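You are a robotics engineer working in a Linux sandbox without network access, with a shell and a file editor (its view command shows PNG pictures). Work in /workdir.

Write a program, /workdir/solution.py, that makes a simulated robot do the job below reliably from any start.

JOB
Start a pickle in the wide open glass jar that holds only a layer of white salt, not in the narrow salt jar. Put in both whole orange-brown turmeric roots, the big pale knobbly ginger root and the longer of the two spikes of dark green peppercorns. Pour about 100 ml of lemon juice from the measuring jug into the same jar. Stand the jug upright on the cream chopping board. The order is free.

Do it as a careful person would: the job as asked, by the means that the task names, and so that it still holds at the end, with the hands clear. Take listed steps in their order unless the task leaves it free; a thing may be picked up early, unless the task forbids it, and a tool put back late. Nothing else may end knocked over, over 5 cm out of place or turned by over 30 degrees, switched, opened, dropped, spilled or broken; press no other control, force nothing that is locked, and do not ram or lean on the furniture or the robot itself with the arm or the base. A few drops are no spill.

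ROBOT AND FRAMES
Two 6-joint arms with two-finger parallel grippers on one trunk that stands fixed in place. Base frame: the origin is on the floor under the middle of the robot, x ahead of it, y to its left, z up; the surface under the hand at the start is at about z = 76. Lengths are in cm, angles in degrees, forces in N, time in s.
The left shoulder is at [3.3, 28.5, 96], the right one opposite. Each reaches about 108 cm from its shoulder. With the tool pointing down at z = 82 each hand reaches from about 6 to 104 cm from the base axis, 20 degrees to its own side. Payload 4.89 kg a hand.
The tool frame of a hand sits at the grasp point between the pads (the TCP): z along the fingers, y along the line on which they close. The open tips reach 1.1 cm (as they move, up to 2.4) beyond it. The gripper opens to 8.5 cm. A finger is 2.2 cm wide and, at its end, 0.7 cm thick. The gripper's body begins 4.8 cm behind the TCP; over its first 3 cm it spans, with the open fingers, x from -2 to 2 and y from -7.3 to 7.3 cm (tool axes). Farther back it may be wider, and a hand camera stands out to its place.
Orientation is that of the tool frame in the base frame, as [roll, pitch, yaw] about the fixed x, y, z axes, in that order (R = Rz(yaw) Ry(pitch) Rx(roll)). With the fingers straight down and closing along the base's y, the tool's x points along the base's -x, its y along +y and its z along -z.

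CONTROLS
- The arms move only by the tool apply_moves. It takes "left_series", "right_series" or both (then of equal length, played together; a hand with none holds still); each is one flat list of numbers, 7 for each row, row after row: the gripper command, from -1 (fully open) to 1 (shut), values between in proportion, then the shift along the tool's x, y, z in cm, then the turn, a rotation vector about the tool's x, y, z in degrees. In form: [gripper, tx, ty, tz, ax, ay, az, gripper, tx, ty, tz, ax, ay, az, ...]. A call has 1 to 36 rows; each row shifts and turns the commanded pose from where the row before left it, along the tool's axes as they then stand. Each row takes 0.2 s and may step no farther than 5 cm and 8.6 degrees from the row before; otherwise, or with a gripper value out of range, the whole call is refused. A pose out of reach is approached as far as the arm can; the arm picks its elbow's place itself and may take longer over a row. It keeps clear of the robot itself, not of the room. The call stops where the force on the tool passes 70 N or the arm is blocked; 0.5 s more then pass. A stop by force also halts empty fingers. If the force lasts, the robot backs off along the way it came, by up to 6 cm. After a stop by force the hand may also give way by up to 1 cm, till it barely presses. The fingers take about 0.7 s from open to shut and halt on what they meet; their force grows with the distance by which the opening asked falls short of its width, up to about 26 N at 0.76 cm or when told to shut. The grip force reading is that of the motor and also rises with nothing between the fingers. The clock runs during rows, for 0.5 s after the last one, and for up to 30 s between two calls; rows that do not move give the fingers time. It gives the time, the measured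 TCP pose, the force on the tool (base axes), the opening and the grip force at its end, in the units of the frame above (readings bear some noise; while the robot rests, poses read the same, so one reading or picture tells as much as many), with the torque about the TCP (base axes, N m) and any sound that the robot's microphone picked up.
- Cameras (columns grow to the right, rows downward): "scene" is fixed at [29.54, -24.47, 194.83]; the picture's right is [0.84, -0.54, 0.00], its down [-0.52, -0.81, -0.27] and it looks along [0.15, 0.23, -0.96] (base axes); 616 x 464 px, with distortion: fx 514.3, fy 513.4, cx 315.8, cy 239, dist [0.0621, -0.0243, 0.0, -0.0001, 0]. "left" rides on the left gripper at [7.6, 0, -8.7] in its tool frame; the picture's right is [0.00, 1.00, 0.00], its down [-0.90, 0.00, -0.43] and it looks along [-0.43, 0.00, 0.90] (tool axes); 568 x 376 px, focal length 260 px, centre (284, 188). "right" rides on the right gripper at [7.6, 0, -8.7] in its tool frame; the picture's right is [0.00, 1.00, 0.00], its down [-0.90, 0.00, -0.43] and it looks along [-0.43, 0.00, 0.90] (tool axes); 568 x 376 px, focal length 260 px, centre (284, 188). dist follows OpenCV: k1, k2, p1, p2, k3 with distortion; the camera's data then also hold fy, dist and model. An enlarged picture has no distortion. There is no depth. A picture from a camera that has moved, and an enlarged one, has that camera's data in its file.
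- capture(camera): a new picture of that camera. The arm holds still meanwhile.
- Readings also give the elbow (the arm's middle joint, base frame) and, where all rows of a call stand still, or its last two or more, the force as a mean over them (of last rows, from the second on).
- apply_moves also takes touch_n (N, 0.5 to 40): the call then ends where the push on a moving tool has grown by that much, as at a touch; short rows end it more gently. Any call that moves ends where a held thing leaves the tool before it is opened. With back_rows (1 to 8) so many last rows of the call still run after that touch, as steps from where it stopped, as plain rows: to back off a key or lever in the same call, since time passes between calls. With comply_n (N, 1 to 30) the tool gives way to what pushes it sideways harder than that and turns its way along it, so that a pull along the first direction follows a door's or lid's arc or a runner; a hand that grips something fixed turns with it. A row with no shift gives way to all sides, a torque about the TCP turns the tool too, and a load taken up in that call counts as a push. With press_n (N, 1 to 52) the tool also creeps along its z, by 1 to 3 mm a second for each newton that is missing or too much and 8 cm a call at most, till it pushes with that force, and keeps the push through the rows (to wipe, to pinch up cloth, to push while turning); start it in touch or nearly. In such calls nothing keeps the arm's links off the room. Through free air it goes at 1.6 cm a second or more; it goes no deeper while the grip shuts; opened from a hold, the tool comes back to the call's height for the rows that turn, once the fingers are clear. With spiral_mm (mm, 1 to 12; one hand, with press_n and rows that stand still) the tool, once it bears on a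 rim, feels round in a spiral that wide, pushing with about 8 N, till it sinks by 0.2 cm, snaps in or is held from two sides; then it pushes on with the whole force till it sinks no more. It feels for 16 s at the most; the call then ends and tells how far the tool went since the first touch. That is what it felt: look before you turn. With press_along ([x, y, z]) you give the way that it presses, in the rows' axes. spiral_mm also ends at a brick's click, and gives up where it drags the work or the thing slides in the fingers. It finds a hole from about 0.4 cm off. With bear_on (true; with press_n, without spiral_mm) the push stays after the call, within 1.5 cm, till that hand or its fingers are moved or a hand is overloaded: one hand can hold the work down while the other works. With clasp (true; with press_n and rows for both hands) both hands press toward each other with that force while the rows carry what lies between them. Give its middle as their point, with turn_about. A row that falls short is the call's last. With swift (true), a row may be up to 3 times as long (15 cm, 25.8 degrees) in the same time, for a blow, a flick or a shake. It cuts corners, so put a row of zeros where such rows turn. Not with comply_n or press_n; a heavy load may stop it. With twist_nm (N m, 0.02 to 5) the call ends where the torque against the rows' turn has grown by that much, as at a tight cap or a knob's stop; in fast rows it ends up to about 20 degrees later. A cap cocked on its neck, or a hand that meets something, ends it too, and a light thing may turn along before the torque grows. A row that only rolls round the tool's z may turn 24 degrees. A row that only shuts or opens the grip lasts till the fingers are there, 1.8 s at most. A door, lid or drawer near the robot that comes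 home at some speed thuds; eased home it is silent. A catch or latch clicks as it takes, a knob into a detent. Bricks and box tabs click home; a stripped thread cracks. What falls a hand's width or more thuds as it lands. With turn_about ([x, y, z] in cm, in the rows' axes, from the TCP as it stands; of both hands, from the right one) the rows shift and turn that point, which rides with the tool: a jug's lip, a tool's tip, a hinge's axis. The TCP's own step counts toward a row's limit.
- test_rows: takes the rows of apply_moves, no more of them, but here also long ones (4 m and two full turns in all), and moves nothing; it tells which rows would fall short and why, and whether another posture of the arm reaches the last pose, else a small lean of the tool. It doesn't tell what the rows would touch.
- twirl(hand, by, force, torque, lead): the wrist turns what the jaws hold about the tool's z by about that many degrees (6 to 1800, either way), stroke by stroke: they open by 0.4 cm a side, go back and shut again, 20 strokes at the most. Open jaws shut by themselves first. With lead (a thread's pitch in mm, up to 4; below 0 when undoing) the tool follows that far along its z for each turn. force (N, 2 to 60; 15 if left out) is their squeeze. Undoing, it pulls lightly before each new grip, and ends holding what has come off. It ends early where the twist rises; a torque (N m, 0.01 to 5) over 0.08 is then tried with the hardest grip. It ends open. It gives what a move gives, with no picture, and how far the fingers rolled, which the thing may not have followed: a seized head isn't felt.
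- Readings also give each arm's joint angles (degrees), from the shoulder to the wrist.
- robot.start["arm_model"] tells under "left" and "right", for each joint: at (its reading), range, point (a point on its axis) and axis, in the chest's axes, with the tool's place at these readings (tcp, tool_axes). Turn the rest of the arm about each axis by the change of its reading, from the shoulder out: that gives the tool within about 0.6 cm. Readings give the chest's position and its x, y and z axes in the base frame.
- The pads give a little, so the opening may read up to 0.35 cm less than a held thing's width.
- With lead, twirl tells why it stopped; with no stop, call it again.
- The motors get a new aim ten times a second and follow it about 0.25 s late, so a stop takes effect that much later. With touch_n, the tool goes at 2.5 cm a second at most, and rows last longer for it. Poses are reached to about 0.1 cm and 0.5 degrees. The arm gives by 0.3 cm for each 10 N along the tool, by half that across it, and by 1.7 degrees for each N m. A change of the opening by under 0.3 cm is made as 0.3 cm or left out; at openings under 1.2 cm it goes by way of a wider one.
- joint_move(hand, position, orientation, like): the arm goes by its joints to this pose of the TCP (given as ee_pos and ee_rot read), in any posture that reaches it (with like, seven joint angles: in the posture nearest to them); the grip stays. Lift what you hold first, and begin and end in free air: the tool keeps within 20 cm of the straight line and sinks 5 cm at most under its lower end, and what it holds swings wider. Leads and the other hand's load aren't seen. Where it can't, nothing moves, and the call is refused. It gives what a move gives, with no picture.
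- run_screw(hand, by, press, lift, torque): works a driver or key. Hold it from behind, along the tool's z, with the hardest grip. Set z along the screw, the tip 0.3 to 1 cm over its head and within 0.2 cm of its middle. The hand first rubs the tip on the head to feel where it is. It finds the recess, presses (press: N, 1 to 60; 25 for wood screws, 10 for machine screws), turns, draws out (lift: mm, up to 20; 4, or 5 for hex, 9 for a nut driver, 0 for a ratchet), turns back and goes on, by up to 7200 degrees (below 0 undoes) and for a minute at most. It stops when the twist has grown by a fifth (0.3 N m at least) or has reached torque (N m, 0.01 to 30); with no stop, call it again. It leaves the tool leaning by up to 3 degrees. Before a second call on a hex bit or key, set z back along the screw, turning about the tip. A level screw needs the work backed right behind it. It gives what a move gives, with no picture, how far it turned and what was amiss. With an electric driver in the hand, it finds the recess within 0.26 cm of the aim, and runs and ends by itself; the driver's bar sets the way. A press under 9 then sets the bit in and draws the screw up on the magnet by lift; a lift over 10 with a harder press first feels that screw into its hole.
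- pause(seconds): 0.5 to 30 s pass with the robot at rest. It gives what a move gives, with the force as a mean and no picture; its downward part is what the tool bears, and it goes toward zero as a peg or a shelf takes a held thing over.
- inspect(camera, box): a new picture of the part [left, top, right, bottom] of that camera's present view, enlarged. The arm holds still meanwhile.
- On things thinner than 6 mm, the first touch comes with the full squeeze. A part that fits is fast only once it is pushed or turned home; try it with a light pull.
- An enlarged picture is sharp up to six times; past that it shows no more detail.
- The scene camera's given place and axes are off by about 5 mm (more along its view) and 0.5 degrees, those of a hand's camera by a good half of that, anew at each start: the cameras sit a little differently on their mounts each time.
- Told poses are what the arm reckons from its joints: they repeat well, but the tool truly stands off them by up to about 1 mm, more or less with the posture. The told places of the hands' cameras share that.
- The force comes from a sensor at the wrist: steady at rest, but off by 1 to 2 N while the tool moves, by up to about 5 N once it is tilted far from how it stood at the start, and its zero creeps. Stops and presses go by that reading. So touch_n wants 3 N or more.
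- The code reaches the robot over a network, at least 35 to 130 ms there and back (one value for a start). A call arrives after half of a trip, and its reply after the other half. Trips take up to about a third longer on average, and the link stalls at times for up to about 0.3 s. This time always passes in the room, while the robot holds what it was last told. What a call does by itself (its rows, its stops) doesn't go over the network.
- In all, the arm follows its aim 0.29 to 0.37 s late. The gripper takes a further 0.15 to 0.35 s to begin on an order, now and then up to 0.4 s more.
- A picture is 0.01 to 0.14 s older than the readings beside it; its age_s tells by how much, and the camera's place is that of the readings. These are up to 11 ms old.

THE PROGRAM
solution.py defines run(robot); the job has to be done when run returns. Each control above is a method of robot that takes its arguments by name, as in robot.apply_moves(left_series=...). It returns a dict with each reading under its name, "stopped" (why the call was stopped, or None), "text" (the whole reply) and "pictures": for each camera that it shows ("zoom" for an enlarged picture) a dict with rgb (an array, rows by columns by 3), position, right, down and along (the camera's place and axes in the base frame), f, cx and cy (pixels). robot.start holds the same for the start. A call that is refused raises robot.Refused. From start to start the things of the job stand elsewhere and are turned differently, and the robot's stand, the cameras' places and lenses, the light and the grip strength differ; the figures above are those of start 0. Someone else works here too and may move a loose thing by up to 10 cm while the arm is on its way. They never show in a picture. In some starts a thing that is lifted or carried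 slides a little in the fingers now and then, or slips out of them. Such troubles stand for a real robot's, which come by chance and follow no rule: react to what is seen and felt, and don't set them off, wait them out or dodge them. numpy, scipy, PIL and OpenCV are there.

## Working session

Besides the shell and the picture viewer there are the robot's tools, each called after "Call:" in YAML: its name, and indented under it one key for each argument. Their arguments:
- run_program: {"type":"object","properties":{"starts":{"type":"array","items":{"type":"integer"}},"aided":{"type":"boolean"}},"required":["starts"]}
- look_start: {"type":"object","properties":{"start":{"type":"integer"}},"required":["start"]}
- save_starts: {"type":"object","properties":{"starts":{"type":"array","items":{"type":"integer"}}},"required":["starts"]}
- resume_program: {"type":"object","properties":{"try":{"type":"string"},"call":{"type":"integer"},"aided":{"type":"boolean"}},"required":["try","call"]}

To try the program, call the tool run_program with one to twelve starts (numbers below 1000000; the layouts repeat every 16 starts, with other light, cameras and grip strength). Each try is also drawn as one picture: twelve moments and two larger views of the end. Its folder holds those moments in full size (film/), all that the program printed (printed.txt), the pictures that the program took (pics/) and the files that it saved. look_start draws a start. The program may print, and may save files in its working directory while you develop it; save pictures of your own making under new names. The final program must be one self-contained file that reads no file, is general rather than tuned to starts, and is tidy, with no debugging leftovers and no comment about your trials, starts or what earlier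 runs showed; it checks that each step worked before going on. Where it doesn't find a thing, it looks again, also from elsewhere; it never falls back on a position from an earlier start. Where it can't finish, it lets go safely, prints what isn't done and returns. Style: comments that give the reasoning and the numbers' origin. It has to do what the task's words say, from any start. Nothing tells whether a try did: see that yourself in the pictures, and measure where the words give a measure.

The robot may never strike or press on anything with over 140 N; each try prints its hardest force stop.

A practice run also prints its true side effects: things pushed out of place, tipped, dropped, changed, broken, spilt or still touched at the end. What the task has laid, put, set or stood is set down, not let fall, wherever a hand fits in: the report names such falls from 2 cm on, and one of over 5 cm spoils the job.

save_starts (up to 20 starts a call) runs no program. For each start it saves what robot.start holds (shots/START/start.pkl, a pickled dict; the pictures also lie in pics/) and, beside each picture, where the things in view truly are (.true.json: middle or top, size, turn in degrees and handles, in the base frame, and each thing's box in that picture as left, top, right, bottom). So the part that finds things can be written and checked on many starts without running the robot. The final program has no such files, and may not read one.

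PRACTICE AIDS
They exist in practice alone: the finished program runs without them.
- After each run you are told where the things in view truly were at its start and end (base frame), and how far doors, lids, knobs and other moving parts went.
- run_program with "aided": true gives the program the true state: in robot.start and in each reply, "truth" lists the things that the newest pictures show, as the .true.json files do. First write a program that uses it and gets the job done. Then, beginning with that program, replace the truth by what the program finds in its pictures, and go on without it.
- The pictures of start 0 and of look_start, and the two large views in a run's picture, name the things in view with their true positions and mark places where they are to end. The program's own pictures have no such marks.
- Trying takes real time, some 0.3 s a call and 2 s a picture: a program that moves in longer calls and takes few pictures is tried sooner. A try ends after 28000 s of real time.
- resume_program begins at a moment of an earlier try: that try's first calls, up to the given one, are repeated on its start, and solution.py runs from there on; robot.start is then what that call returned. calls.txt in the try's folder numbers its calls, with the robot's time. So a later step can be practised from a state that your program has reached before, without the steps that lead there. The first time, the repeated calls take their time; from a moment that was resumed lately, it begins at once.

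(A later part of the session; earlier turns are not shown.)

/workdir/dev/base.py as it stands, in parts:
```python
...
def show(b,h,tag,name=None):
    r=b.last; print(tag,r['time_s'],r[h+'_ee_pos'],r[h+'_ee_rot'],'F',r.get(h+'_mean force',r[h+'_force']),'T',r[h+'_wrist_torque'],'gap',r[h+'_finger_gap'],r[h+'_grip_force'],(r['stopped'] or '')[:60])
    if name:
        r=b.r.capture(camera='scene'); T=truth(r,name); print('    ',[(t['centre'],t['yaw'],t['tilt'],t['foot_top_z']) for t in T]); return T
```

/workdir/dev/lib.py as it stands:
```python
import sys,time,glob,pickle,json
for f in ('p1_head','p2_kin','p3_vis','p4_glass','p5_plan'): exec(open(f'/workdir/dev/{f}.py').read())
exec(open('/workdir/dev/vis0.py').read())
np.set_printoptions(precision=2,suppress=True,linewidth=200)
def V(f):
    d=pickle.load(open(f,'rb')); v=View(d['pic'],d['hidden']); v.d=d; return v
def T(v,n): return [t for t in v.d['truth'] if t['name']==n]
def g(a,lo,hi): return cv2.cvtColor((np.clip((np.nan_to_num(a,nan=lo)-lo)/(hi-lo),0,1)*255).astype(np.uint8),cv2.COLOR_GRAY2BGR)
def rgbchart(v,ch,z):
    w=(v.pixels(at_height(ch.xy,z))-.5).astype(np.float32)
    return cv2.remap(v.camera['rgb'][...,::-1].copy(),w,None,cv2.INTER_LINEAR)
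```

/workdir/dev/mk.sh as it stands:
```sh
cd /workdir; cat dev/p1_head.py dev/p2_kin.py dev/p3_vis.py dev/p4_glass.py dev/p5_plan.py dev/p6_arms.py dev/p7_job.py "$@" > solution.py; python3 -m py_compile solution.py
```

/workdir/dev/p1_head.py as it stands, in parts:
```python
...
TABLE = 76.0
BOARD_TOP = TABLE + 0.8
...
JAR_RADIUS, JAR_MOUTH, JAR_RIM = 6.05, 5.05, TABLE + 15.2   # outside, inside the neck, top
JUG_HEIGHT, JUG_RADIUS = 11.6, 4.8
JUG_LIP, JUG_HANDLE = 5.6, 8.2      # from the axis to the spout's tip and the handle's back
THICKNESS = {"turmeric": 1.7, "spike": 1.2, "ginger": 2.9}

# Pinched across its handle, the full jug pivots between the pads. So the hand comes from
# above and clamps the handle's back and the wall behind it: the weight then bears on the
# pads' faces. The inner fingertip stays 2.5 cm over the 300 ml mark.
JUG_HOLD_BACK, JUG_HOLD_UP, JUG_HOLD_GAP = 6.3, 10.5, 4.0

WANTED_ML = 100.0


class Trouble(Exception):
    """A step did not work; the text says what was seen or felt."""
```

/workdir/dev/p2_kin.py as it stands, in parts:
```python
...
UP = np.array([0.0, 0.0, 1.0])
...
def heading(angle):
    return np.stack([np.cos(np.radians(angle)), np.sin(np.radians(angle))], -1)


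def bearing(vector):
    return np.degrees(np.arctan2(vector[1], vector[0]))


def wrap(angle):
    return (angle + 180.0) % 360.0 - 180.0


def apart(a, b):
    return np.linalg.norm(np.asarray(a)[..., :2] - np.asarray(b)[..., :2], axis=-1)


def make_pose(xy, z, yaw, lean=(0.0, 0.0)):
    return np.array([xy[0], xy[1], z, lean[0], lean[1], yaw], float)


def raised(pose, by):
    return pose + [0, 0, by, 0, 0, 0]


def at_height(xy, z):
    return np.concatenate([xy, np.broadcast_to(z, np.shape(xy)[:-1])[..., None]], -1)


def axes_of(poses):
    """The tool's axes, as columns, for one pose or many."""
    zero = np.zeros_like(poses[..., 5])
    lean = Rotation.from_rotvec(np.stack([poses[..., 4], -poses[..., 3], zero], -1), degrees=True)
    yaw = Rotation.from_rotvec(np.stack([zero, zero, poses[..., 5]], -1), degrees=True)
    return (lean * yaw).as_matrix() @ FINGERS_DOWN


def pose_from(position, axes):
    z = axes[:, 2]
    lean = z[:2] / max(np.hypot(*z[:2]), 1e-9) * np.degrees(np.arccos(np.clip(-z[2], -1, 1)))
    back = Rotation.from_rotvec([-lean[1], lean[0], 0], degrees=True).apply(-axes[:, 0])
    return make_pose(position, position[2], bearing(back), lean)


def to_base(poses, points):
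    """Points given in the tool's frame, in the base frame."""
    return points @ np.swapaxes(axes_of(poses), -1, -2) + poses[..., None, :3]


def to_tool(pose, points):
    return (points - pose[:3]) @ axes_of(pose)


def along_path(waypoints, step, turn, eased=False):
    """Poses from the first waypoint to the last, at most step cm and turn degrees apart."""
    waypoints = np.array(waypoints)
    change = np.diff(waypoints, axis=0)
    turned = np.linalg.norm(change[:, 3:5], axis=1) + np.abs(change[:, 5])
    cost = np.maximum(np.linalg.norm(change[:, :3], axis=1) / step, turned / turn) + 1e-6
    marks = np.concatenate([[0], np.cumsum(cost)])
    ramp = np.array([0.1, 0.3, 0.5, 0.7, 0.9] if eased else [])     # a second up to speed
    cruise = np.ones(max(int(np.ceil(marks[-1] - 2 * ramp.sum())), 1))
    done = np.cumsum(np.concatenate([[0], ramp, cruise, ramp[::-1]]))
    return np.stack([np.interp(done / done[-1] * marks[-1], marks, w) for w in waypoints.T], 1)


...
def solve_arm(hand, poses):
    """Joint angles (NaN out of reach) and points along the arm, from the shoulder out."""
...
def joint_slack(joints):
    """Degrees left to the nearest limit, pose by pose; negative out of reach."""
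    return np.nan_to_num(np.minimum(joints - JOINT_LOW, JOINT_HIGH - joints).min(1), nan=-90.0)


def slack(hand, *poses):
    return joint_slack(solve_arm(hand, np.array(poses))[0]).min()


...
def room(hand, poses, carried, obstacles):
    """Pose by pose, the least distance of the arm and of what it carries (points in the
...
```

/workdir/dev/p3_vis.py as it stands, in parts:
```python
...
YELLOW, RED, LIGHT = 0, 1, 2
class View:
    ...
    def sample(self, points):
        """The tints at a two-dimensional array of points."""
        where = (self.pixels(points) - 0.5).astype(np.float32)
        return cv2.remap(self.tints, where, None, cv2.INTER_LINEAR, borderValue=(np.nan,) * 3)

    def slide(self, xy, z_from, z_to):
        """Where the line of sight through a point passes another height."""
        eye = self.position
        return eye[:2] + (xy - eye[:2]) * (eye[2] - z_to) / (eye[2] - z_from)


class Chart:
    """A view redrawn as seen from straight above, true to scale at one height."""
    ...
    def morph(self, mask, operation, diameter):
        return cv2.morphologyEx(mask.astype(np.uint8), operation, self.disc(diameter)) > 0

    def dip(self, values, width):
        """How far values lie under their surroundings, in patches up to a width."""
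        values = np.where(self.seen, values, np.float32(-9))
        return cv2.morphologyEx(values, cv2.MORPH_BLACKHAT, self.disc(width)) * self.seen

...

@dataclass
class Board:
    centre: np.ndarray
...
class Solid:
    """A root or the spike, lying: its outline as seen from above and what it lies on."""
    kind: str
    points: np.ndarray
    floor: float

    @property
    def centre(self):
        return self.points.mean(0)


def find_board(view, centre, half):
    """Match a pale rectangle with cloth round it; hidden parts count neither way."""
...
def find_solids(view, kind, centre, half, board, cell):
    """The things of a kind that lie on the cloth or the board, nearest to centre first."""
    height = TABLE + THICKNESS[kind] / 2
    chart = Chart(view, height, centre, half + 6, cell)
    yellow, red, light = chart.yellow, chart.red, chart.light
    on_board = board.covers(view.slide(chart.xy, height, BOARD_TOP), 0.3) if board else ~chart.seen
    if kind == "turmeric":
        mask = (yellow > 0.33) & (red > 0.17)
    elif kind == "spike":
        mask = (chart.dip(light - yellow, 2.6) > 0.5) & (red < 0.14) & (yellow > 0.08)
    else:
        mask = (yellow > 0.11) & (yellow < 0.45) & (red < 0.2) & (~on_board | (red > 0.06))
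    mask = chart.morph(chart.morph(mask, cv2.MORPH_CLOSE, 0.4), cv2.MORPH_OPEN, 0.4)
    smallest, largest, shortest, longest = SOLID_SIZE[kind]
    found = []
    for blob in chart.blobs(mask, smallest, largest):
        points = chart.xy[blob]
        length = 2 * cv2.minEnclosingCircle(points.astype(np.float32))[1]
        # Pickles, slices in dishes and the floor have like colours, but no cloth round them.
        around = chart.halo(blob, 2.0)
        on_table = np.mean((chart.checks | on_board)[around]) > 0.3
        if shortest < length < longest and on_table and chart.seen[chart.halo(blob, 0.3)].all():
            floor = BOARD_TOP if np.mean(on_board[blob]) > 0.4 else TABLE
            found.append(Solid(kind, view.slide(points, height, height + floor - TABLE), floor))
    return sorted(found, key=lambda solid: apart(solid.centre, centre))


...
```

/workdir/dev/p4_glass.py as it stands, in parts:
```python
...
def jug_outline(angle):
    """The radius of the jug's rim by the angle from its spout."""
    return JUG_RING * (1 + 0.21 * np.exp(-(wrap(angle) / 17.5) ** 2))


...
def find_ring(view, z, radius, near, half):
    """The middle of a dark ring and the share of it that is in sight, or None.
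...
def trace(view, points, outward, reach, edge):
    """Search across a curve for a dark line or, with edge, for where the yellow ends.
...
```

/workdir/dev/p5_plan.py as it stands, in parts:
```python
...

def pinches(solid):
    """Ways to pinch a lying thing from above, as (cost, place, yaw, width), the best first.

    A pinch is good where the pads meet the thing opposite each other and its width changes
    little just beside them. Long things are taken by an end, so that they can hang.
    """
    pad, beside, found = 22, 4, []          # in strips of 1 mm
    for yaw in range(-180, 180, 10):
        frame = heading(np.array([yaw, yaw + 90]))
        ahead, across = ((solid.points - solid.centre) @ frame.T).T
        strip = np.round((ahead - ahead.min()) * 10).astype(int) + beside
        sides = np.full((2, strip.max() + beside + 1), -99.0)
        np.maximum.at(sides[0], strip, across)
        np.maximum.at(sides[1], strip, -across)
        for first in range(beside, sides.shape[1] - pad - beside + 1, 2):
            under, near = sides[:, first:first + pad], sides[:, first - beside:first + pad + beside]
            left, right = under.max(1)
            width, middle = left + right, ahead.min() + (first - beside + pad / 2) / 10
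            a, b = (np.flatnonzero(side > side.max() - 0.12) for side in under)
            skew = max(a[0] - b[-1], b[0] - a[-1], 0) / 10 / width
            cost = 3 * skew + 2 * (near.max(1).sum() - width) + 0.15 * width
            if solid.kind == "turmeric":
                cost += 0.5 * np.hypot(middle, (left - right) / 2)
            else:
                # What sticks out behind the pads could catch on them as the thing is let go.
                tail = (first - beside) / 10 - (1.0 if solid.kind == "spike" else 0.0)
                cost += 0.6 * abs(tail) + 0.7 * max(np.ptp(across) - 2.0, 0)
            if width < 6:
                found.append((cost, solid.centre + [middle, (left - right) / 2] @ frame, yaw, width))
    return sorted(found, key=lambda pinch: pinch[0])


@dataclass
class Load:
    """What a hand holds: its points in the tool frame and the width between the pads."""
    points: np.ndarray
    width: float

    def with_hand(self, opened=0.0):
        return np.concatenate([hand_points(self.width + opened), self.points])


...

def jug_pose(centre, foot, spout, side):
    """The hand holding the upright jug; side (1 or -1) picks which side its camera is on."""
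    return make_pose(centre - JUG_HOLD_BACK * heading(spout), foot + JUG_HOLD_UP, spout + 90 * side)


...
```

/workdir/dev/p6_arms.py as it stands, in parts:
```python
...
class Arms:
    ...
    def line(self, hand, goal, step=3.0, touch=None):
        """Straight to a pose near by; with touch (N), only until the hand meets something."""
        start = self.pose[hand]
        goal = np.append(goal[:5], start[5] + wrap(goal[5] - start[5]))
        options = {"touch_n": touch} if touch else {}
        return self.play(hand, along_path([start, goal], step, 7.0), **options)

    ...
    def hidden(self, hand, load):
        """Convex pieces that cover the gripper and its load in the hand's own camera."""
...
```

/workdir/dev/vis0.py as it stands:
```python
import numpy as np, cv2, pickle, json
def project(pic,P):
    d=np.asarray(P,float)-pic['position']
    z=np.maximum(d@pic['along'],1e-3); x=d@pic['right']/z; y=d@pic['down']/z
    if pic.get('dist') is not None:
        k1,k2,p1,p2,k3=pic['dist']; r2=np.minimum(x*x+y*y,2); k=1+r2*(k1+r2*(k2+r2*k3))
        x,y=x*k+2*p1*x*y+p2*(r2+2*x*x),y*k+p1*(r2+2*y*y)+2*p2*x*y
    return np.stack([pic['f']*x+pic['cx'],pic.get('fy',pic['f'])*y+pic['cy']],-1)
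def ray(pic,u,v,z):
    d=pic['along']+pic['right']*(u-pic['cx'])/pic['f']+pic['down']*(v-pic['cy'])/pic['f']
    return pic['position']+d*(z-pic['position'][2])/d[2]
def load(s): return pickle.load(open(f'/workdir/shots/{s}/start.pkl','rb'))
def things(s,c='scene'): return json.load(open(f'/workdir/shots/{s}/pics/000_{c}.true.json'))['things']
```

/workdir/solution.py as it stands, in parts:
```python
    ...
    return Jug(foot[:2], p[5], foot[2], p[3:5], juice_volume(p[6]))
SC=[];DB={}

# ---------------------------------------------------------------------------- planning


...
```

View /workdir/v/a.png

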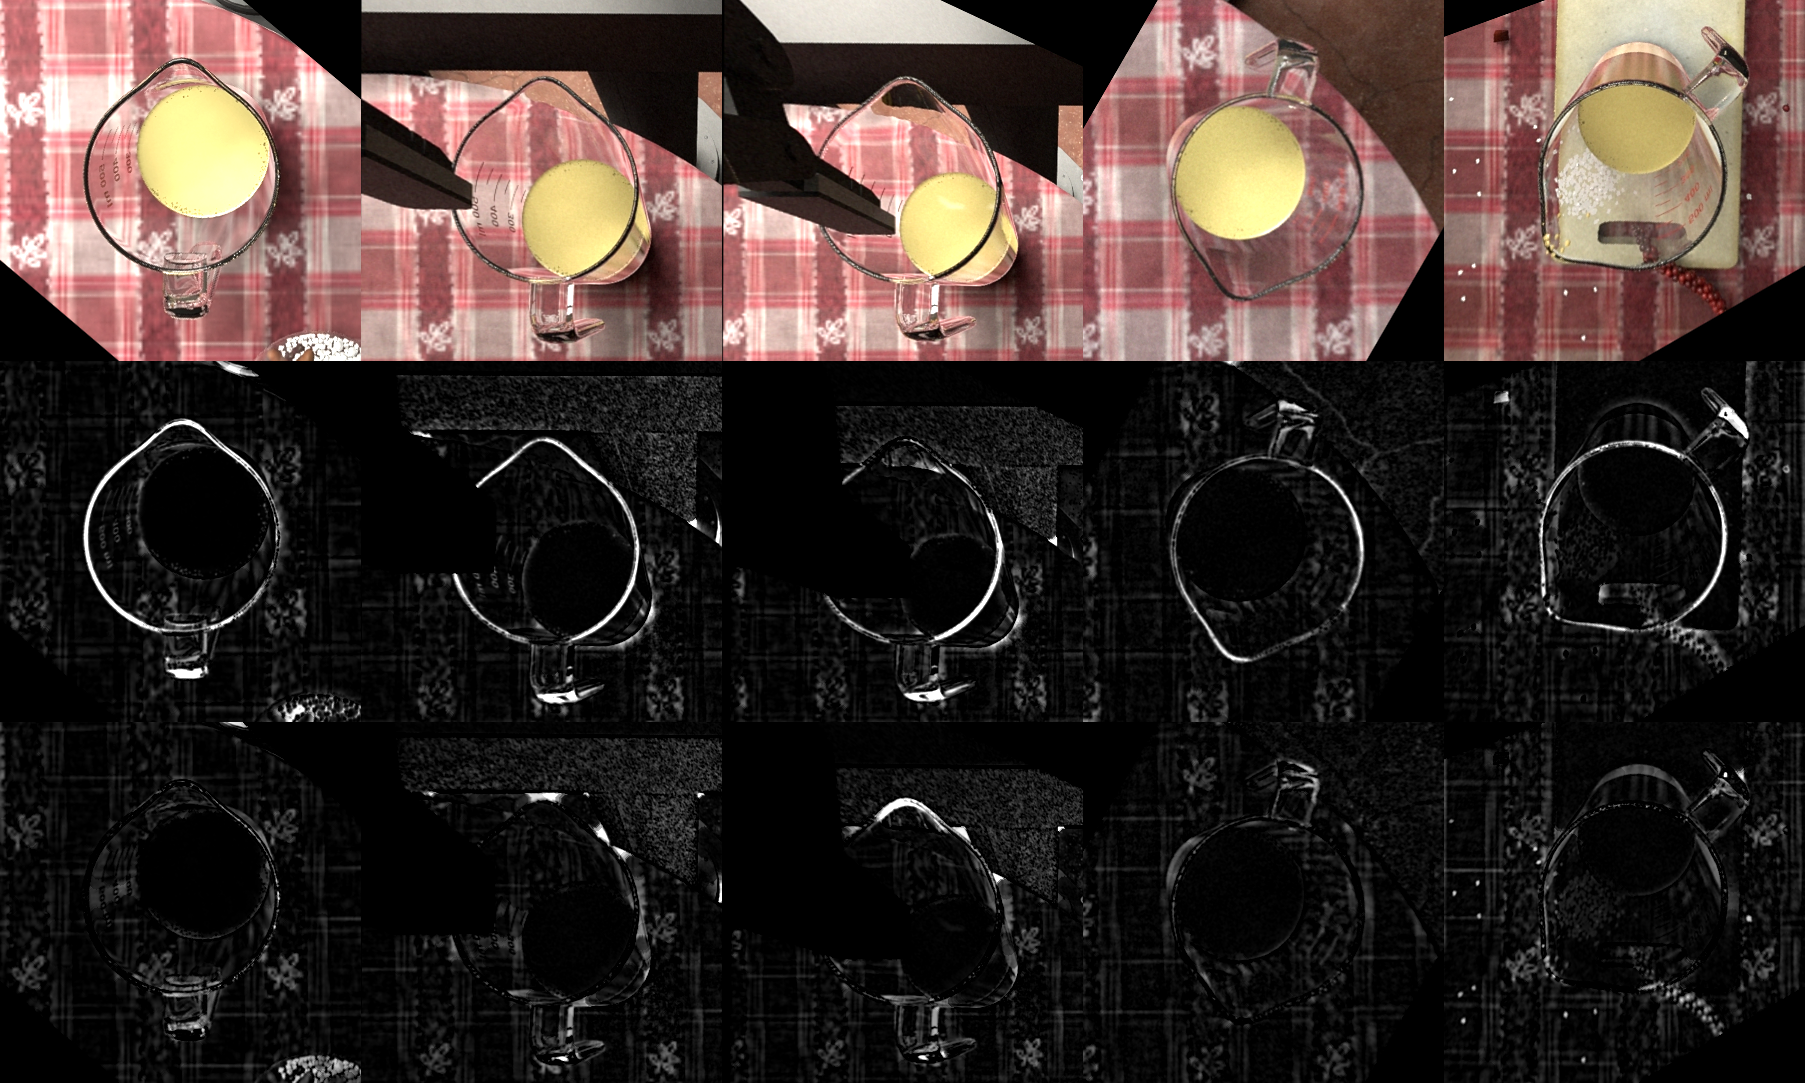

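```bash
cd /workdir; cat > dev/t.py <<'E'
exec(open('/workdir/dev/lib.py').read())
A=np.arange(-180,180,2.)
for f in ['011_start2/v026','011_start1/v026','009_start0/v023','011_start2/v037']:
    v=V(glob.glob(f'runs/{f}*')[0]); t=T(v,'measuring jug')[0]; c=np.array(t['centre'][:2])-1.25*heading(t['yaw']); z=t['foot_top_z'][0]+11.5
    c=find_ring(v,z,4.7,c,2); sp=t['yaw']+180
    P,cl=trace(v,at_height(c+jug_outline(A)[:,None]*heading(A+sp),z),at_height(heading(A+sp),0.),.4,False); P=P[cl>.2]
    def res(p): 
        a=wrap(bearing((P[:,:2]-p[:2]).T)-p[2]); return apart(P,p[:2])-p[3]*(1+p[4]*np.exp(-np.abs(a/p[5])**p[6]))
    s=least_squares(res,[*c,sp,4.7,.2,17,2],loss='cauchy',f_scale=.03); print(f,s.x-[*c,sp,0,0,0,0],np.median(np.abs(s.fun)))
    a=wrap(bearing((P[:,:2]-s.x[:2]).T)-s.x[2]); print(np.array([np.median(s.fun[(a>=k)&(a<k+20)]) for k in range(-180,180,20)]))
E
python3 dev/t.py 2>&1 | grep -v Warn
```

```text
011_start2/v026 [-0.01  0.01  0.    4.81  0.19 16.51  2.18] 0.011749214533876895
[-0.1  -0.01 -0.01  0.2   0.14  0.11  0.01 -0.01  0.   -0.   -0.   -0.02  0.    0.01  0.01  0.01 -0.01 -0.06]
011_start1/v026 [ 0.03  0.01  0.6   4.69  0.2  18.06  2.13] 0.016930253832807995
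[-0.09 -0.01  0.15  0.14  0.13  0.   -0.03  0.    0.   -0.   -0.02  0.01  0.03  0.02 -0.01 -0.01  0.   -0.01]
009_start0/v023 [-0.06 -0.07 -0.68  4.64  0.21 16.87  2.  ] 0.015597136180538484
[-0.   -0.03 -0.02  0.01  0.    0.08  0.08  0.06 -0.    0.01 -0.01 -0.01 -0.01 -0.01  0.01  0.02  0.01  0.01]
011_start2/v037 [-0.09  0.1   0.87  4.63  0.22 18.59  1.8 ] 0.03079403896298949
[ 0.01  0.01  0.04  0.05  0.01 -0.02 -0.01 -0.02  0.01 -0.01  0.05  0.14  0.14  0.02 -0.02 -0.08 -0.09 -0.04]
```

```bash
cd /workdir; python3 - <<'E'
p='dev/p3_vis.py'; s=open(p).read()
s=s.replace('''    """A root or the spike, lying: its outline as seen from above and what it lies on."""
    kind: str
    points: np.ndarray
    floor: float
''','''    """A root or the spike, lying: its area as seen from above and what it lies on."""
    kind: str
    points: np.ndarray
    thick: np.ndarray       # which of the points belong to the body, not to a thin shoot
    floor: float
''')
s=s.replace('''            found.append(Solid(kind, view.slide(points, height, height + floor - TABLE), floor))
''','''            thick = chart.morph(blob, cv2.MORPH_OPEN, 0.65 * THICKNESS[kind])[blob]
            found.append(Solid(kind, view.slide(points, height, height + floor - TABLE), thick, floor))
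''')
open(p,'w').write(s)
p='dev/p5_plan.py'; s=open(p).read()
a=s.index('def pinches'); b=s.index('@dataclass\nclass Load')
s=s[:a]+'''def pinches(solid):
    """Ways to pinch a lying thing from above, as (cost, place, yaw, width), the best first.

    The pads should meet it opposite each other, across its body: pressed between thin tips
    it pops out. Its width should change little just beside them. Long things are taken by
    an end, so that they can hang.
    """
    pad, beside, overhang, found = 22, 4, 6, []          # in strips of 1 mm
    for yaw in range(-180, 180, 10):
        frame = heading(np.array([yaw, yaw + 90]))
        ahead, across = ((solid.points - solid.centre) @ frame.T).T
        strip = np.round((ahead - ahead.min()) * 10).astype(int) + beside + overhang
        sides = np.full((4, strip.max() + beside + 1), -9.0)
        for row, (sign, part) in enumerate(product((1, -1), (slice(None), solid.thick))):
            np.maximum.at(sides[row], strip[part], sign * across[part])
        for first in range(beside, sides.shape[1] - pad - beside + 1, 2):
            under = sides[:, first:first + pad]
            left, body_left, right, body_right = under.max(1)
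            width, body = left + right, body_left + body_right
            if width > 6 or body < 0:
                continue
            tail = (first - beside - overhang) / 10
            middle = ahead.min() + tail + pad / 20
            a, b = (np.flatnonzero(side > side.max() - 0.12) for side in under[::2])
            skew = max(a[0] - b[-1], b[0] - a[-1], 0) / 10 / width
            wider = sides[::2, first - beside:first + pad + beside].max(1).sum() - width
            cost = 3 * skew + 2 * wider + 0.6 * body + 0.9 * min(width - body, 1.2)
            if solid.kind == "turmeric":
                cost += 0.8 * abs(middle)
            else:
                # What sticks out behind the pads could catch on them as the thing is let go.
                cost += 0.6 * abs(tail - (1.0 if solid.kind == "spike" else 0.0))
                cost += 0.7 * max(np.ptp(across) - 2.0, 0)
            found.append((cost, solid.centre + [middle, (left - right) / 2] @ frame, yaw, width))
    return sorted(found, key=lambda pinch: pinch[0])


'''+s[b:]
open(p,'w').write(s)
E
cat > dev/t.py <<'E'
exec(open('/workdir/dev/lib.py').read())
NAME={'turmeric':'turmeric root','spike':'green pepper spike','ginger':'ginger root'}
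ims=[]
for f,kind in (('009_start0/v003','turmeric'),('009_start0/v009','turmeric'),('011_start1/v003','turmeric'),('011_start1/v009','turmeric'),('011_start2/v009','turmeric'),('009_start0/v016','spike'),('009_start0/v018','ginger'),('011_start1/v021','ginger'),('011_start2/v021','ginger'),('009_start0/v017','ginger'),('011_start1/v020','ginger'),('011_start2/v015','spike')):
    v=V(glob.glob(f'runs/{f}*')[0]); t=min([t for t in T(v,NAME[kind]) if sum(t['size'])>8],key=lambda t:apart(t['centre'],v.d['pose'])); c=np.array(t['centre'][:2])
    ch=Chart(v,t['centre'][2],c,7,.04)
    im=cv2.convertScaleAbs(rgbchart(v,ch,t['centre'][2]),alpha=1.4)
    F=find_solids(v,kind,c,5,find_board(v,c,15) if kind=='spike' else None,.08)
    px=lambda P:np.round((P-c)/.04+175).astype(np.int32)[...,::-1]
    if F:
        m=np.zeros(im.shape[:2],np.uint8); q=px(F[0].points[F[0].thick]); m[q[:,1],q[:,0]]=1; m=cv2.dilate(m,np.ones((2,2)))
        cv2.drawContours(im,cv2.findContours(m,cv2.RETR_EXTERNAL,cv2.CHAIN_APPROX_NONE)[0],-1,(0,255,0),1)
        t0=time.time(); PP=pinches(F[0]); show=[PP[0]]
        for p in PP:
            if all(abs(wrap(p[2]-q[2]))>25 for q in show) and len(show)<3: show.append(p)
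        print(kind,[(round(p[0],2),round(p[3],1),p[2]) for p in show],round(time.time()-t0,2))
        for (cost,pl,yaw,w),col in list(zip(show,((255,0,0),(0,255,255),(255,255,255))))[::-1]:
            for sg in (1,-1): cv2.line(im,*[tuple(px(pl+a*heading(yaw)+sg*w/2*heading(yaw+90)).tolist()) for a in (-1.1,1.1)],col,3 if col[1]==0 else 1)
    ims.append(cv2.resize(cv2.warpAffine(im,cv2.getRotationMatrix2D((175,175),-t['yaw'],1),(351,351)),(300,300)))
cv2.imwrite('v/a.png',np.vstack([np.hstack(ims[:6]),np.hstack(ims[6:])]))
E
python3 dev/t.py | sed 's/np.float64//g'
```

```text
turmeric [((2.13), (3.2), -100), ((2.15), (3.2), 90), ((2.36), (3.6), -50)] 0.02
turmeric [((2.0), (3.0), 0), ((2.06), (3.0), -180), ((2.17), (3.2), 150)] 0.02
turmeric [((2.11), (3.1), -40), ((2.16), (3.0), 140), ((2.21), (3.2), -10)] 0.02
turmeric [((1.96), (3.0), -180), ((1.99), (3.0), 0), ((2.13), (3.1), 150)] 0.02
turmeric [((2.12), (3.1), 170), ((2.18), (3.2), -10), ((2.35), (3.3), -40)] 0.02
spike [((0.83), (1.4), 90), ((0.97), (1.5), -100), ((4.09), (2.0), 60)] 0.03
ginger [((5.45), (3.0), -80), ((6.19), (4.6), 90), ((7.15), (3.0), -50)] 0.08
ginger [((4.92), (2.5), 110), ((5.47), (4.4), -90), ((6.85), (2.9), 140)] 0.07
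ginger [((5.5), (3.0), -60), ((6.41), (4.7), 110), ((7.87), (2.9), -30)] 0.08
ginger [((5.35), (3.0), -80), ((6.09), (4.5), 90), ((7.2), (3.1), -50)] 0.07
ginger [((4.82), (2.5), 110), ((5.86), (4.6), -80), ((6.63), (2.8), 140)] 0.07
spike [((0.91), (1.5), 120), ((1.02), (1.4), -70), ((4.75), (1.6), 150)] 0.04
```

View /workdir/v/a.png

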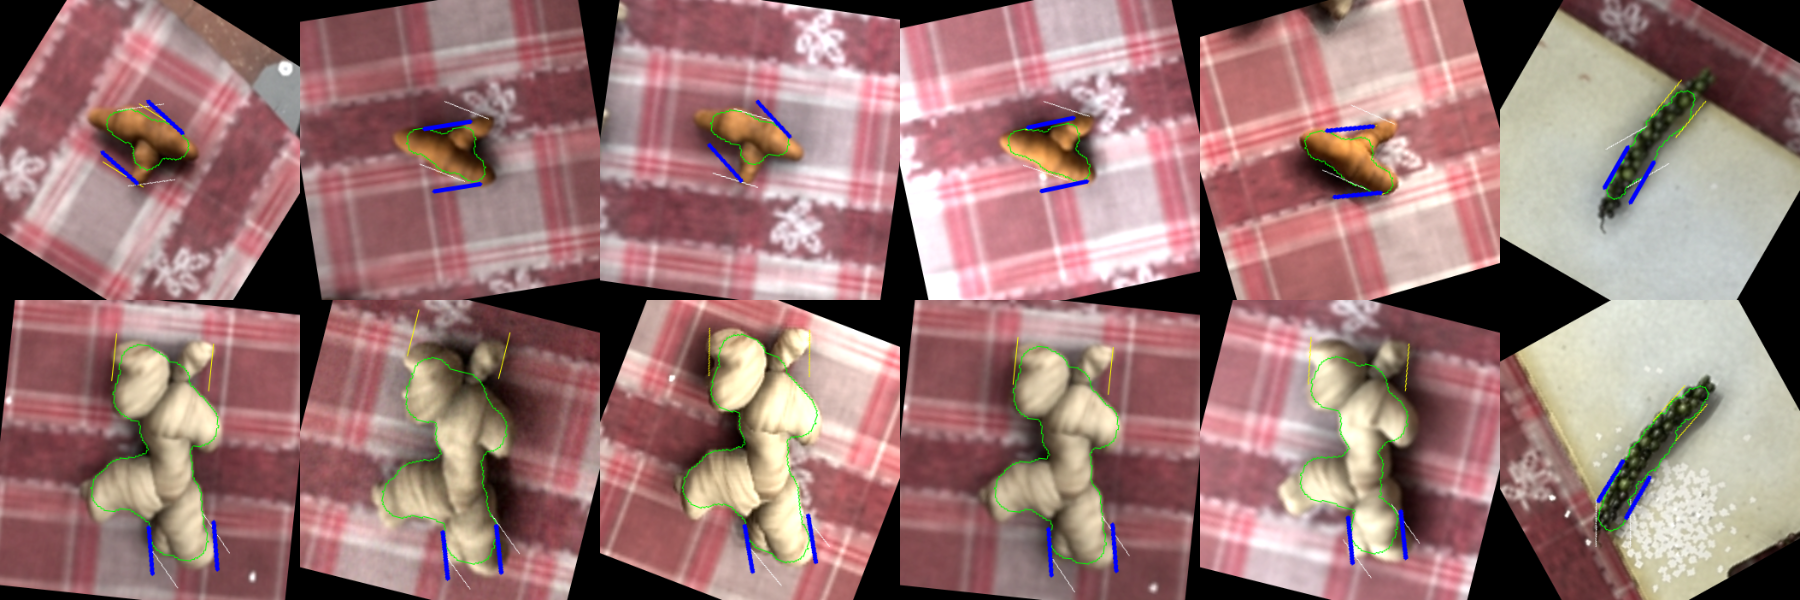

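```bash
cd /workdir; cat > dev/p4_glass.py <<'E'

# ---------------------------------------------------------------------- seeing the glass
# Glass hardly shows, but a rim is a thin dark line, clearest in the red channel, in which
# the cloth's pattern is faint.

JAR_RING, JUG_RING = 5.1, 4.68      # radii of those lines
AROUND = np.arange(-180, 180, 4.0)
OUTWARD = at_height(heading(AROUND), 0.0)


def jug_outline(angle):
    """The radius of the jug's rim by the angle from its spout."""
    return JUG_RING * (1 + 0.205 * np.exp(-(wrap(angle) / 17.5) ** 2))


def juice_radius(level):
    """The jug's inside is a cone; this one agrees with all five marks on its side."""
    return 3.88 + 0.052 * level


def juice_volume(level):
    return np.pi * (juice_radius(level) ** 3 - juice_radius(JUG_FLOOR) ** 3) / (3 * 0.052)


def jug_axes(spout, tilt=0.0):
    """The jug's own axes: x toward the spout, z up along it."""
    return Rotation.from_euler("yz", [tilt, spout], degrees=True).as_matrix()


@dataclass
class Jug:
    foot: np.ndarray        # the middle of its underside
    axes: np.ndarray
    millilitres: float = None

    def at(self, points):
        return self.foot + np.asarray(points) @ self.axes.T


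def line_votes(chart):
    return np.minimum(chart.dip(chart.red + chart.light, 0.6) / 0.3, 1)


def find_ring(view, z, radius, near, half):
    """The middle of a dark ring at a height, or None. A part of it may be hidden.

    Votes just inside and outside the ring count against it, so grainy salt scores nothing.
    """
    chart = Chart(view, z, near, half + radius + 1, 0.07)
    steps = np.arange(-round((radius + 0.8) / chart.cell), round((radius + 0.8) / chart.cell) + 1)
    off = np.abs(np.hypot(*np.meshgrid(steps, steps)) * chart.cell - radius)
    ring, beside = (band / band.sum() for band in (off < 0.12, (off > 0.3) & (off < 0.6)))
    score = cv2.filter2D(line_votes(chart), -1, ring - beside, borderType=cv2.BORDER_CONSTANT)
    in_sight = cv2.filter2D(np.float32(chart.seen), -1, ring, borderType=cv2.BORDER_CONSTANT)
    score *= (apart(chart.xy, near) < half) / np.maximum(in_sight, 0.6)
    best = np.unravel_index(np.argmax(score), score.shape)
    return chart.xy[best] if score[best] > 0.15 else None


def trace(view, points, outward, reach, edge=False):
    """Search across a curve for a dark line or, with edge, for where the yellow ends.

    Returns the points found and how clear each is (0 where the search is out of sight).
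    """
    steps = np.arange(-reach - 0.3, reach + 0.3, 0.02)
    across = points[:, None] + steps[:, None] * outward[:, None]
    tints = cv2.blur(view.sample(across), (3, 1))
    if edge:
        response = (tints[:, 10:-20] - tints[:, 20:-10])[..., YELLOW]
    else:
        red = cv2.blur(tints[..., RED] + tints[..., LIGHT], (7, 1))
        response = np.minimum(red[:, :-30], red[:, 30:]) - red[:, 15:-15]
    response = np.nan_to_num(response)
    return across[np.arange(len(points)), response.argmax(1) + 15], response.max(1)


def find_jar(view, near, half):
    """The wide jar's rim as (x, y, radius), or None. No other rim here is as wide and high.
    The radius is left free: a camera that sits too high or too low makes it seem to differ."""
    centre = find_ring(view, JAR_RIM, JAR_RING, near, half)
    if centre is None:
        return None
    points, clear = trace(view, at_height(centre, JAR_RIM) + JAR_RING * OUTWARD, OUTWARD, 0.3)
    points = points[clear > 0.08]
    fit = least_squares(lambda p: np.append(apart(points, p) - p[2], p[2] - JAR_RING),
                        [*centre, JAR_RING], loss="cauchy", f_scale=0.05)
    NOTE('find_jar',len(points),np.sum(np.abs(fit.fun) < 0.08),fit.x)
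    return fit.x if np.sum(np.abs(fit.fun) < 0.08) > 0.4 * len(AROUND) else None


def find_jug(view, near, half, floor):
    """The standing jug, or None. Its spout is where the rim leaves the ring, and opposite
    to that the handle's bend shows as a dark patch 7.6 cm from the axis."""
    centre = find_ring(view, floor + JUG_RIM, JUG_RING, near, half)
    if centre is None:
        return None
    chart = Chart(view, floor + JUG_RIM, centre, 10, 0.07)
    votes = cv2.GaussianBlur(line_votes(chart), (0, 0), 1.5)
    shifts = np.array(list(product(np.arange(-0.3, 0.35, 0.1), repeat=2)))
    bend = np.array([[-7.6, y, JUG_RIM - 1.3] for y in np.linspace(-0.8, 0.8, 8)])
    model = np.concatenate([jug_outline(AROUND)[:, None] * OUTWARD + JUG_RIM * UP, bend])

    def match(spout):
        points = Jug(at_height(centre, floor), jug_axes(spout)).at(model)
        seen_at = view.slide(points[:, :2], points[:, 2:], floor + JUG_RIM) + shifts[:, None]
        cells = np.round((seen_at - chart.xy[0, 0]) / chart.cell).astype(int)
        scores = votes[tuple(np.clip(cells, 0, len(votes) - 1).T)].sum(0)
        return scores.max(), spout, np.argmax(scores)

    _, spout, shift = max(map(match, AROUND))
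    return measure_jug(view, Jug(at_height(centre + shifts[shift], floor), jug_axes(spout)))


def measure_jug(view, guess, held=False):
    """Fit the jug's place, tilt and filling to its rim and the juice's edge, or None.

    Only the part of the edge that is seen through the mouth counts, as the wall bends the
    light. The guess steadies the fit: a standing jug is upright, a held one is clamped.
    The unknowns are the shift of the rim's middle, the turn about it and the juice's level.
    """
    doubt = np.array([0.4, 0.4, 0.4, 2, 2, 2] if held else [2, 2, 0.3, 0.05, 0.05, 20])

    def moved(p):
        axes = Rotation.from_rotvec(p[3:6], degrees=True).as_matrix() @ guess.axes
        return Jug(guess.at(JUG_RIM * UP) + p[:3] - JUG_RIM * axes[:, 2], axes, juice_volume(p[6]))

    def in_rim_plane(jug, points):
        eye = (view.position - jug.at(JUG_RIM * UP)) @ jug.axes
        rays = (points - view.position) @ jug.axes
        return (eye - rays * eye[2] / rays[:, 2:])[:, :2]

    def trace_juice(jug, level, reach):
        ring = jug.at(level * UP) + juice_radius(level) * OUTWARD
        points, clear = trace(view, ring, OUTWARD, reach, edge=True)
        return points, clear * (apart(in_rim_plane(jug, ring), [0, 0]) < JUG_RING - 0.5)

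    def misfit(p, rim, edge):
        jug = moved(p)
        rim, middle = in_rim_plane(jug, rim), jug.at(p[6] * UP)
        off = np.concatenate([
            apart(rim, [0, 0]) - jug_outline(bearing(rim.T)),
            apart(view.slide(edge[:, :2], edge[:, 2:], middle[2]), middle) - juice_radius(p[6])])
        return np.concatenate([np.arctan(off / 0.1), p[:6] / doubt])    # strays count little

    p = np.zeros(7)
    p[6] = max(np.arange(0.6, 10.6, 0.2), key=lambda level: trace_juice(guess, level, 0.1)[1].sum())
    for reach in (0.9 if held else 0.4, 0.4, 0.2):
        jug = moved(p)
        outline = jug.at(jug_outline(AROUND)[:, None] * OUTWARD + JUG_RIM * UP)
        rim, rim_clear = trace(view, outline, OUTWARD @ jug.axes.T, reach)
        edge, edge_clear = trace_juice(jug, p[6], reach)
        rim, edge = rim[rim_clear > 0.15], edge[edge_clear > 0.12]
        fit = least_squares(misfit, p, args=(rim, edge))
        p = fit.x
    close = np.abs(fit.fun[:-6]) < 0.7
    NOTE('measure_jug',held,len(rim),close[:len(rim)].sum(),len(edge),close[len(rim):].sum(),p,juice_volume(p[6]),rim=rim,edge=edge)
    enough = close[:len(rim)].sum() >= (18 if held else 32) and close[len(rim):].sum() >= 10
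    return moved(p) if enough else None
E
python3 - <<'E'
p='/workdir/dev/p1_head.py'; s=open(p).read()
s=s.replace("JUG_HEIGHT, JUG_RADIUS = 11.6, 4.8\n","JUG_FLOOR, JUG_RIM, JUG_RADIUS = 0.3, 11.5, 4.8\n")
a=s.index("# Pinched across its handle"); b=s.index("WANTED_ML")
s=s[:a]+s[b:]
open(p,'w').write(s)
p='/workdir/dev/p2_kin.py'; s=open(p).read()
s=s.replace("    waypoints = np.array(waypoints)\n","    waypoints = np.array(waypoints)\n    waypoints[:, 5] = np.unwrap(waypoints[:, 5], period=360)\n")
open(p,'w').write(s)
p='/workdir/dev/p5_plan.py'; s=open(p).read()
a=s.index('def jug_pose')
s=s[:a]+'''# Pinched across its handle, the full jug pivots between the pads. So the hand comes from
# above and clamps the handle's back and the wall behind it, which are 4 cm apart. The fingers
# lean with the cone-shaped wall, or the jug would sag by that angle on its way. A hold is the
# hand's pose in the jug's own frame; the camera may be on either side.
HOLDS = [make_pose((-6.3, 0), 10.5, yaw, lean=(4, 0)) for yaw in (90, -90)]
JUG_GAP, JUG_OPENING = 4.0, 6.5
LIP = np.array([JUG_LIP, 0, JUG_RIM])


def hand_on(jug, hold):
    return pose_from(jug.at(hold[:3]), jug.axes @ axes_of(hold))


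def jug_in(pose, hold):
    axes = axes_of(pose) @ axes_of(hold).T
    return Jug(pose[:3] - axes @ hold[:3], axes)


def hold_of(jug, pose):
    return pose_from((pose[:3] - jug.foot) @ jug.axes, jug.axes.T @ axes_of(pose))


def jug_load(hold):
    rings = [radius * OUTWARD[::6] + z * UP
             for radius, z in ((4.1, 0), (4.35, 4), (4.6, 8), (JUG_RADIUS, JUG_RIM))]
    return Load(to_tool(hold, np.concatenate([*rings, [LIP, [-JUG_HANDLE, 0, 2]]])), JUG_GAP)


def kept_at(tilt):
    """The millilitres that stay in the jug at a tilt. The flow dies down while the surface
    still stands 0.6 cm over the lip (from the jug's marks after pours of this duration)."""
    level = np.arange(JUG_FLOOR, JUG_RIM, 0.05) + 0.025
    radius, angle = juice_radius(level), np.radians(tilt)
    shore = JUG_LIP + ((level - JUG_RIM) * np.cos(angle) - 0.6) / np.sin(angle)
    wet = np.arccos(np.clip(shore / radius, -1, 1))
    return np.sum(radius ** 2 * (wet - np.sin(2 * wet) / 2)) * 0.05


def tilt_to_keep(millilitres):
    tilts = np.arange(85.0, 5.0, -1.0)
    return np.interp(millilitres, [kept_at(tilt) for tilt in tilts], tilts)


def pour_pose(jar, spout, hold, tilt):
    """The jug tilted with its lip over the jar's middle, since a thin stream curls 2 cm back
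    and a full one leaps as far ahead. The heights keep its belly 1.5 cm over the rim."""
    above = np.interp(tilt, [0, 20, 35, 45, 55, 65, 80], [14, 13, 8, 5.6, 4.2, 3.2, 2.4])
    axes = jug_axes(spout, tilt)
    return hand_on(Jug(at_height(jar, JAR_RIM + above) - axes @ LIP, axes), hold)


def peek_pose(pose):
    """The pose moved back so that the camera, not the jug, is over what the jug was over."""
    return pose + [*(7 * heading(pose[5])), 1, 0, 0, 0]


def plan_pours(hand, hold, jar, last_tilt, obstacles):
    """Headings of the spout from which the whole pour is in reach, as (cost, heading)."""
    found = []
    for spout in range(-180, 180, 10):
        poses = [pour_pose(jar, spout, hold, tilt) for tilt in np.linspace(0, last_tilt, 9)]
        poses = np.array([peek_pose(poses[0]), *poses])
        joints = solve_arm(hand, poses)[0]
        spare = joint_slack(joints).min()
        if spare > 2 and np.abs(np.diff(joints, axis=0)).max() < 60:
            free = room(hand, poses, jug_load(hold).with_hand(), obstacles).min()
            if free > 2.5:
                found.append((max(25 - spare, 0) + 3 * max(6 - free, 0), spout))
    return sorted(found)


def plan_stands(hand, hold, board, obstacles):
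    """Places for the jug on the board's centre line, as (cost, jug), the best first.
    The board's far end has a slot and a red spike on it, so the jug keeps to the middle."""
    outward = heading(board.yaw) * np.sign(heading(board.yaw) @ board.centre)
    carried, found = jug_load(hold).with_hand(JUG_OPENING - JUG_GAP), []
    for shift, spout in product((-2, -3.5, -5, -6.5), range(-180, 180, 15)):
        jug = Jug(at_height(board.centre + shift * outward, BOARD_TOP), jug_axes(spout))
        pose = hand_on(jug, hold)
        poses = np.array([pose, raised(pose, 6), peek_pose(raised(pose, 6))])
        spare = slack(hand, *poses)
        if spare > 1 and room(hand, poses, carried, obstacles).min() > 2:
            found.append((max(20 - spare, 0) - 2 * shift, jug))
    return sorted(found, key=lambda stand: stand[0])
'''
open(p,'w').write(s)
p='/workdir/dev/lib.py'; s=open(p).read()
s+='''
SC=[];DB={}
def NOTE(*a,**k): SC.append([round(float(x),1) if isinstance(x,(float,np.floating)) else int(x) if isinstance(x,np.integer) else x for x in a[1:]]); DB.update(k)
'''
open(p,'w').write(s)
E
cat > dev/t.py <<'E'
exec(open('/workdir/dev/lib.py').read())
print([(t,round(kept_at(t))) for t in range(30,80,5)])
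hold=HOLDS[0]; L=jug_load(hold)
dense=to_tool(hold,np.concatenate([ (4.1+.061*z)*OUTWARD+z*UP for z in np.arange(0,11.6,.25)]))
for t in range(0,85,5):
    p=pour_pose(np.zeros(2),0,hold,t); P=to_base(p,dense); r=apart(P,[0,0]); 
    print(t,p,round(np.hypot(np.maximum(np.abs(r-5.25)-.25,0),P[:,2]-91.2).min(),1),round(P[:,2].min()-91.2,1))
for r in ('009_start0','011_start1','011_start2'):
  for f in sorted(glob.glob(f'runs/{r}/v*look_for_ju*')):
    v=V(f); t=T(v,'measuring jug')[0]; SC.clear()
    c=np.array(t['centre'][:2])-1.25*heading(t['yaw']); j=find_jug(v,c,5,t['foot_top_z'][0])
    print(f[5:30],j and (j.foot[:2]-c,round(wrap(bearing(j.axes[:,0])-t['yaw']-180),1)),SC)
  for f in sorted(glob.glob(f'runs/{r}/v*look_for_jar*')):
    v=V(f); t=T(v,'wide jar')[0]; SC.clear(); j=find_jar(v,np.array(t['centre'][:2]),10)
    print(f[5:30],v.d['camera'],j is not None and j-[*t['centre'][:2],0],SC[0][:2] if SC else '')
E
python3 dev/t.py | sed 's/np.float64//g; s/array//g'
```

```text
[(30, 465), (35, 427), (40, 387), (45, 341), (50, 288), (55, 228), (60, 168), (65, 115), (70, 70), (75, 34)]
0 [-11.9   0.  104.2   4.    0.   90. ] 2.5 2.5
5 [-11.94   0.   104.99  -1.     0.    90.  ] 2.5 2.4
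10 [-11.89   0.   105.78  -6.     0.    90.  ] 2.6 2.4
15 [-11.75   0.   106.56 -11.     0.    90.  ] 2.6 2.5
20 [-11.52   0.   107.33 -16.     0.    90.  ] 2.7 2.7
25 [-11.21   0.   106.66 -21.     0.    90.  ] 1.7 1.5
30 [-10.81   0.   105.95 -26.     0.    90.  ] 1.5 0.5
35 [-10.32   0.   105.21 -31.     0.    90.  ] 1.5 -0.6
40 [ -9.76   0.   104.88 -36.     0.    90.  ] 1.5 -1.0
45 [ -9.12   0.   104.51 -41.     0.    90.  ] 1.3 -1.5
50 [ -8.42   0.   104.57 -46.     0.    90.  ] 1.5 -1.3
55 [ -7.64   0.   104.57 -51.     0.    90.  ] 1.5 -1.2
60 [ -6.82   0.   104.71 -56.     0.    90.  ] 1.7 -0.8
65 [ -5.94   0.   104.76 -61.     0.    90.  ] 1.8 -0.3
70 [ -5.01   0.   104.97 -66.     0.    90.  ] 2.0 0.4
75 [ -4.05   0.   105.1  -71.     0.    90.  ] 2.3 1.1
80 [ -3.05   0.   105.15 -76.     0.    90.  ] 2.6 1.9
009_start0/v023_look_for_ (([-0.32, -0.31]), (-0.7)) [[False, 81, 74, 55, 55, ([-0.07, -0.06, -0.18, -0.01,  0.01, -1.7 ,  5.37]), 258.6]]
009_start0/v024_look_for_ (([-0.31, -0.11]), (0.6)) [[False, 64, 56, 47, 37, ([-0.06, -0.  , -0.07,  0.  ,  0.01, -0.44,  5.33]), 256.5]]
009_start0/v025_look_for_ (([-0.31, -0.11]), (0.8)) [[False, 57, 52, 26, 18, ([ 0.01, -0.  , -0.02,  0.  ,  0.01, -0.24,  5.29]), 254.0]]
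009_start0/v005_look_for_ left [-0.14 -0.15  5.02] [60, 56]
009_start0/v007_look_for_ left [-0.18 -0.16  5.03] [86, 82]
009_start0/v011_look_for_ left [-0.17 -0.19  5.03] [61, 56]
009_start0/v013_look_for_ left [-0.21 -0.13  5.03] [87, 78]
009_start0/v020_look_for_ left [-0.15 -0.17  5.03] [66, 58]
009_start0/v022_look_for_ left [-0.19 -0.14  5.02] [85, 79]
009_start0/v028_look_for_ left False 
011_start1/v026_look_for_ (([0.44, 0.14]), (1.4)) [[False, 75, 63, 55, 45, ([-0.01, -0.03,  0.12, -0.01, -0.01,  0.43,  5.7 ]), 276.7]]
011_start1/v027_look_for_ (([0.09, 0.27]), (2.6)) [[False, 69, 60, 48, 48, ([ 0.12,  0.03, -0.35, -0.  , -0.01,  1.63,  5.82]), 283.0]]
011_start1/v028_look_for_ (([0.09, 0.27]), (3.2)) [[False, 53, 48, 30, 30, ([ 0.13,  0.03, -0.34, -0.  , -0.01, -1.84,  5.76]), 279.7]]
011_start1/v005_look_for_ right False [58, 29]
011_start1/v007_look_for_ right [-0.12  0.07  4.96] [87, 66]
011_start1/v011_look_for_ right False [60, 26]
011_start1/v013_look_for_ right [-0.12  0.04  4.96] [89, 69]
011_start1/v017_look_for_ right False [61, 31]
011_start1/v019_look_for_ right [-0.12  0.03  4.96] [90, 70]
011_start1/v023_look_for_ left [0.48 0.13 5.08] [58, 53]
011_start1/v025_look_for_ left [0.47 0.17 5.09] [66, 61]
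011_start2/v026_look_for_ (([-0.34,  0.14]), (-0.6)) [[False, 79, 67, 58, 40, ([-0.05,  0.11,  0.44, -0.01,  0.01, -0.62,  5.19]), 248.6]]
011_start2/v027_look_for_ (([0.42, 0.05]), (0.8)) [[False, 68, 63, 49, 49, ([-0.03, -0.05, -0.25, -0.01, -0.  ,  0.75,  5.3 ]), 254.5]]
011_start2/v028_look_for_ (([0.37, 0.06]), (16.0)) [[False, 47, 38, 31, 30, ([-0.05, -0.11, -0.43, -0.01, -0.01, 12.04,  5.42]), 261.3]]
011_start2/v037_look_for_ (([-0.18,  0.45]), (0.6)) [[False, 81, 65, 43, 40, ([ 0.07,  0.07, -0.14,  0.01, -0.01, -2.41,  4.  ]), 185.5]]
011_start2/v005_look_for_ right [0.38 0.2  5.17] [67, 62]
011_start2/v007_look_for_ right [0.36 0.21 5.16] [90, 82]
011_start2/v011_look_for_ right [0.34 0.2  5.18] [67, 63]
011_start2/v013_look_for_ right [0.36 0.19 5.16] [89, 81]
011_start2/v017_look_for_ right [0.33 0.22 5.18] [65, 62]
011_start2/v019_look_for_ right [0.32 0.22 5.16] [89, 79]
011_start2/v023_look_for_ right [-0.3   0.15  5.2 ] [71, 66]
011_start2/v025_look_for_ right [-0.32  0.14  5.18] [84, 71]
```

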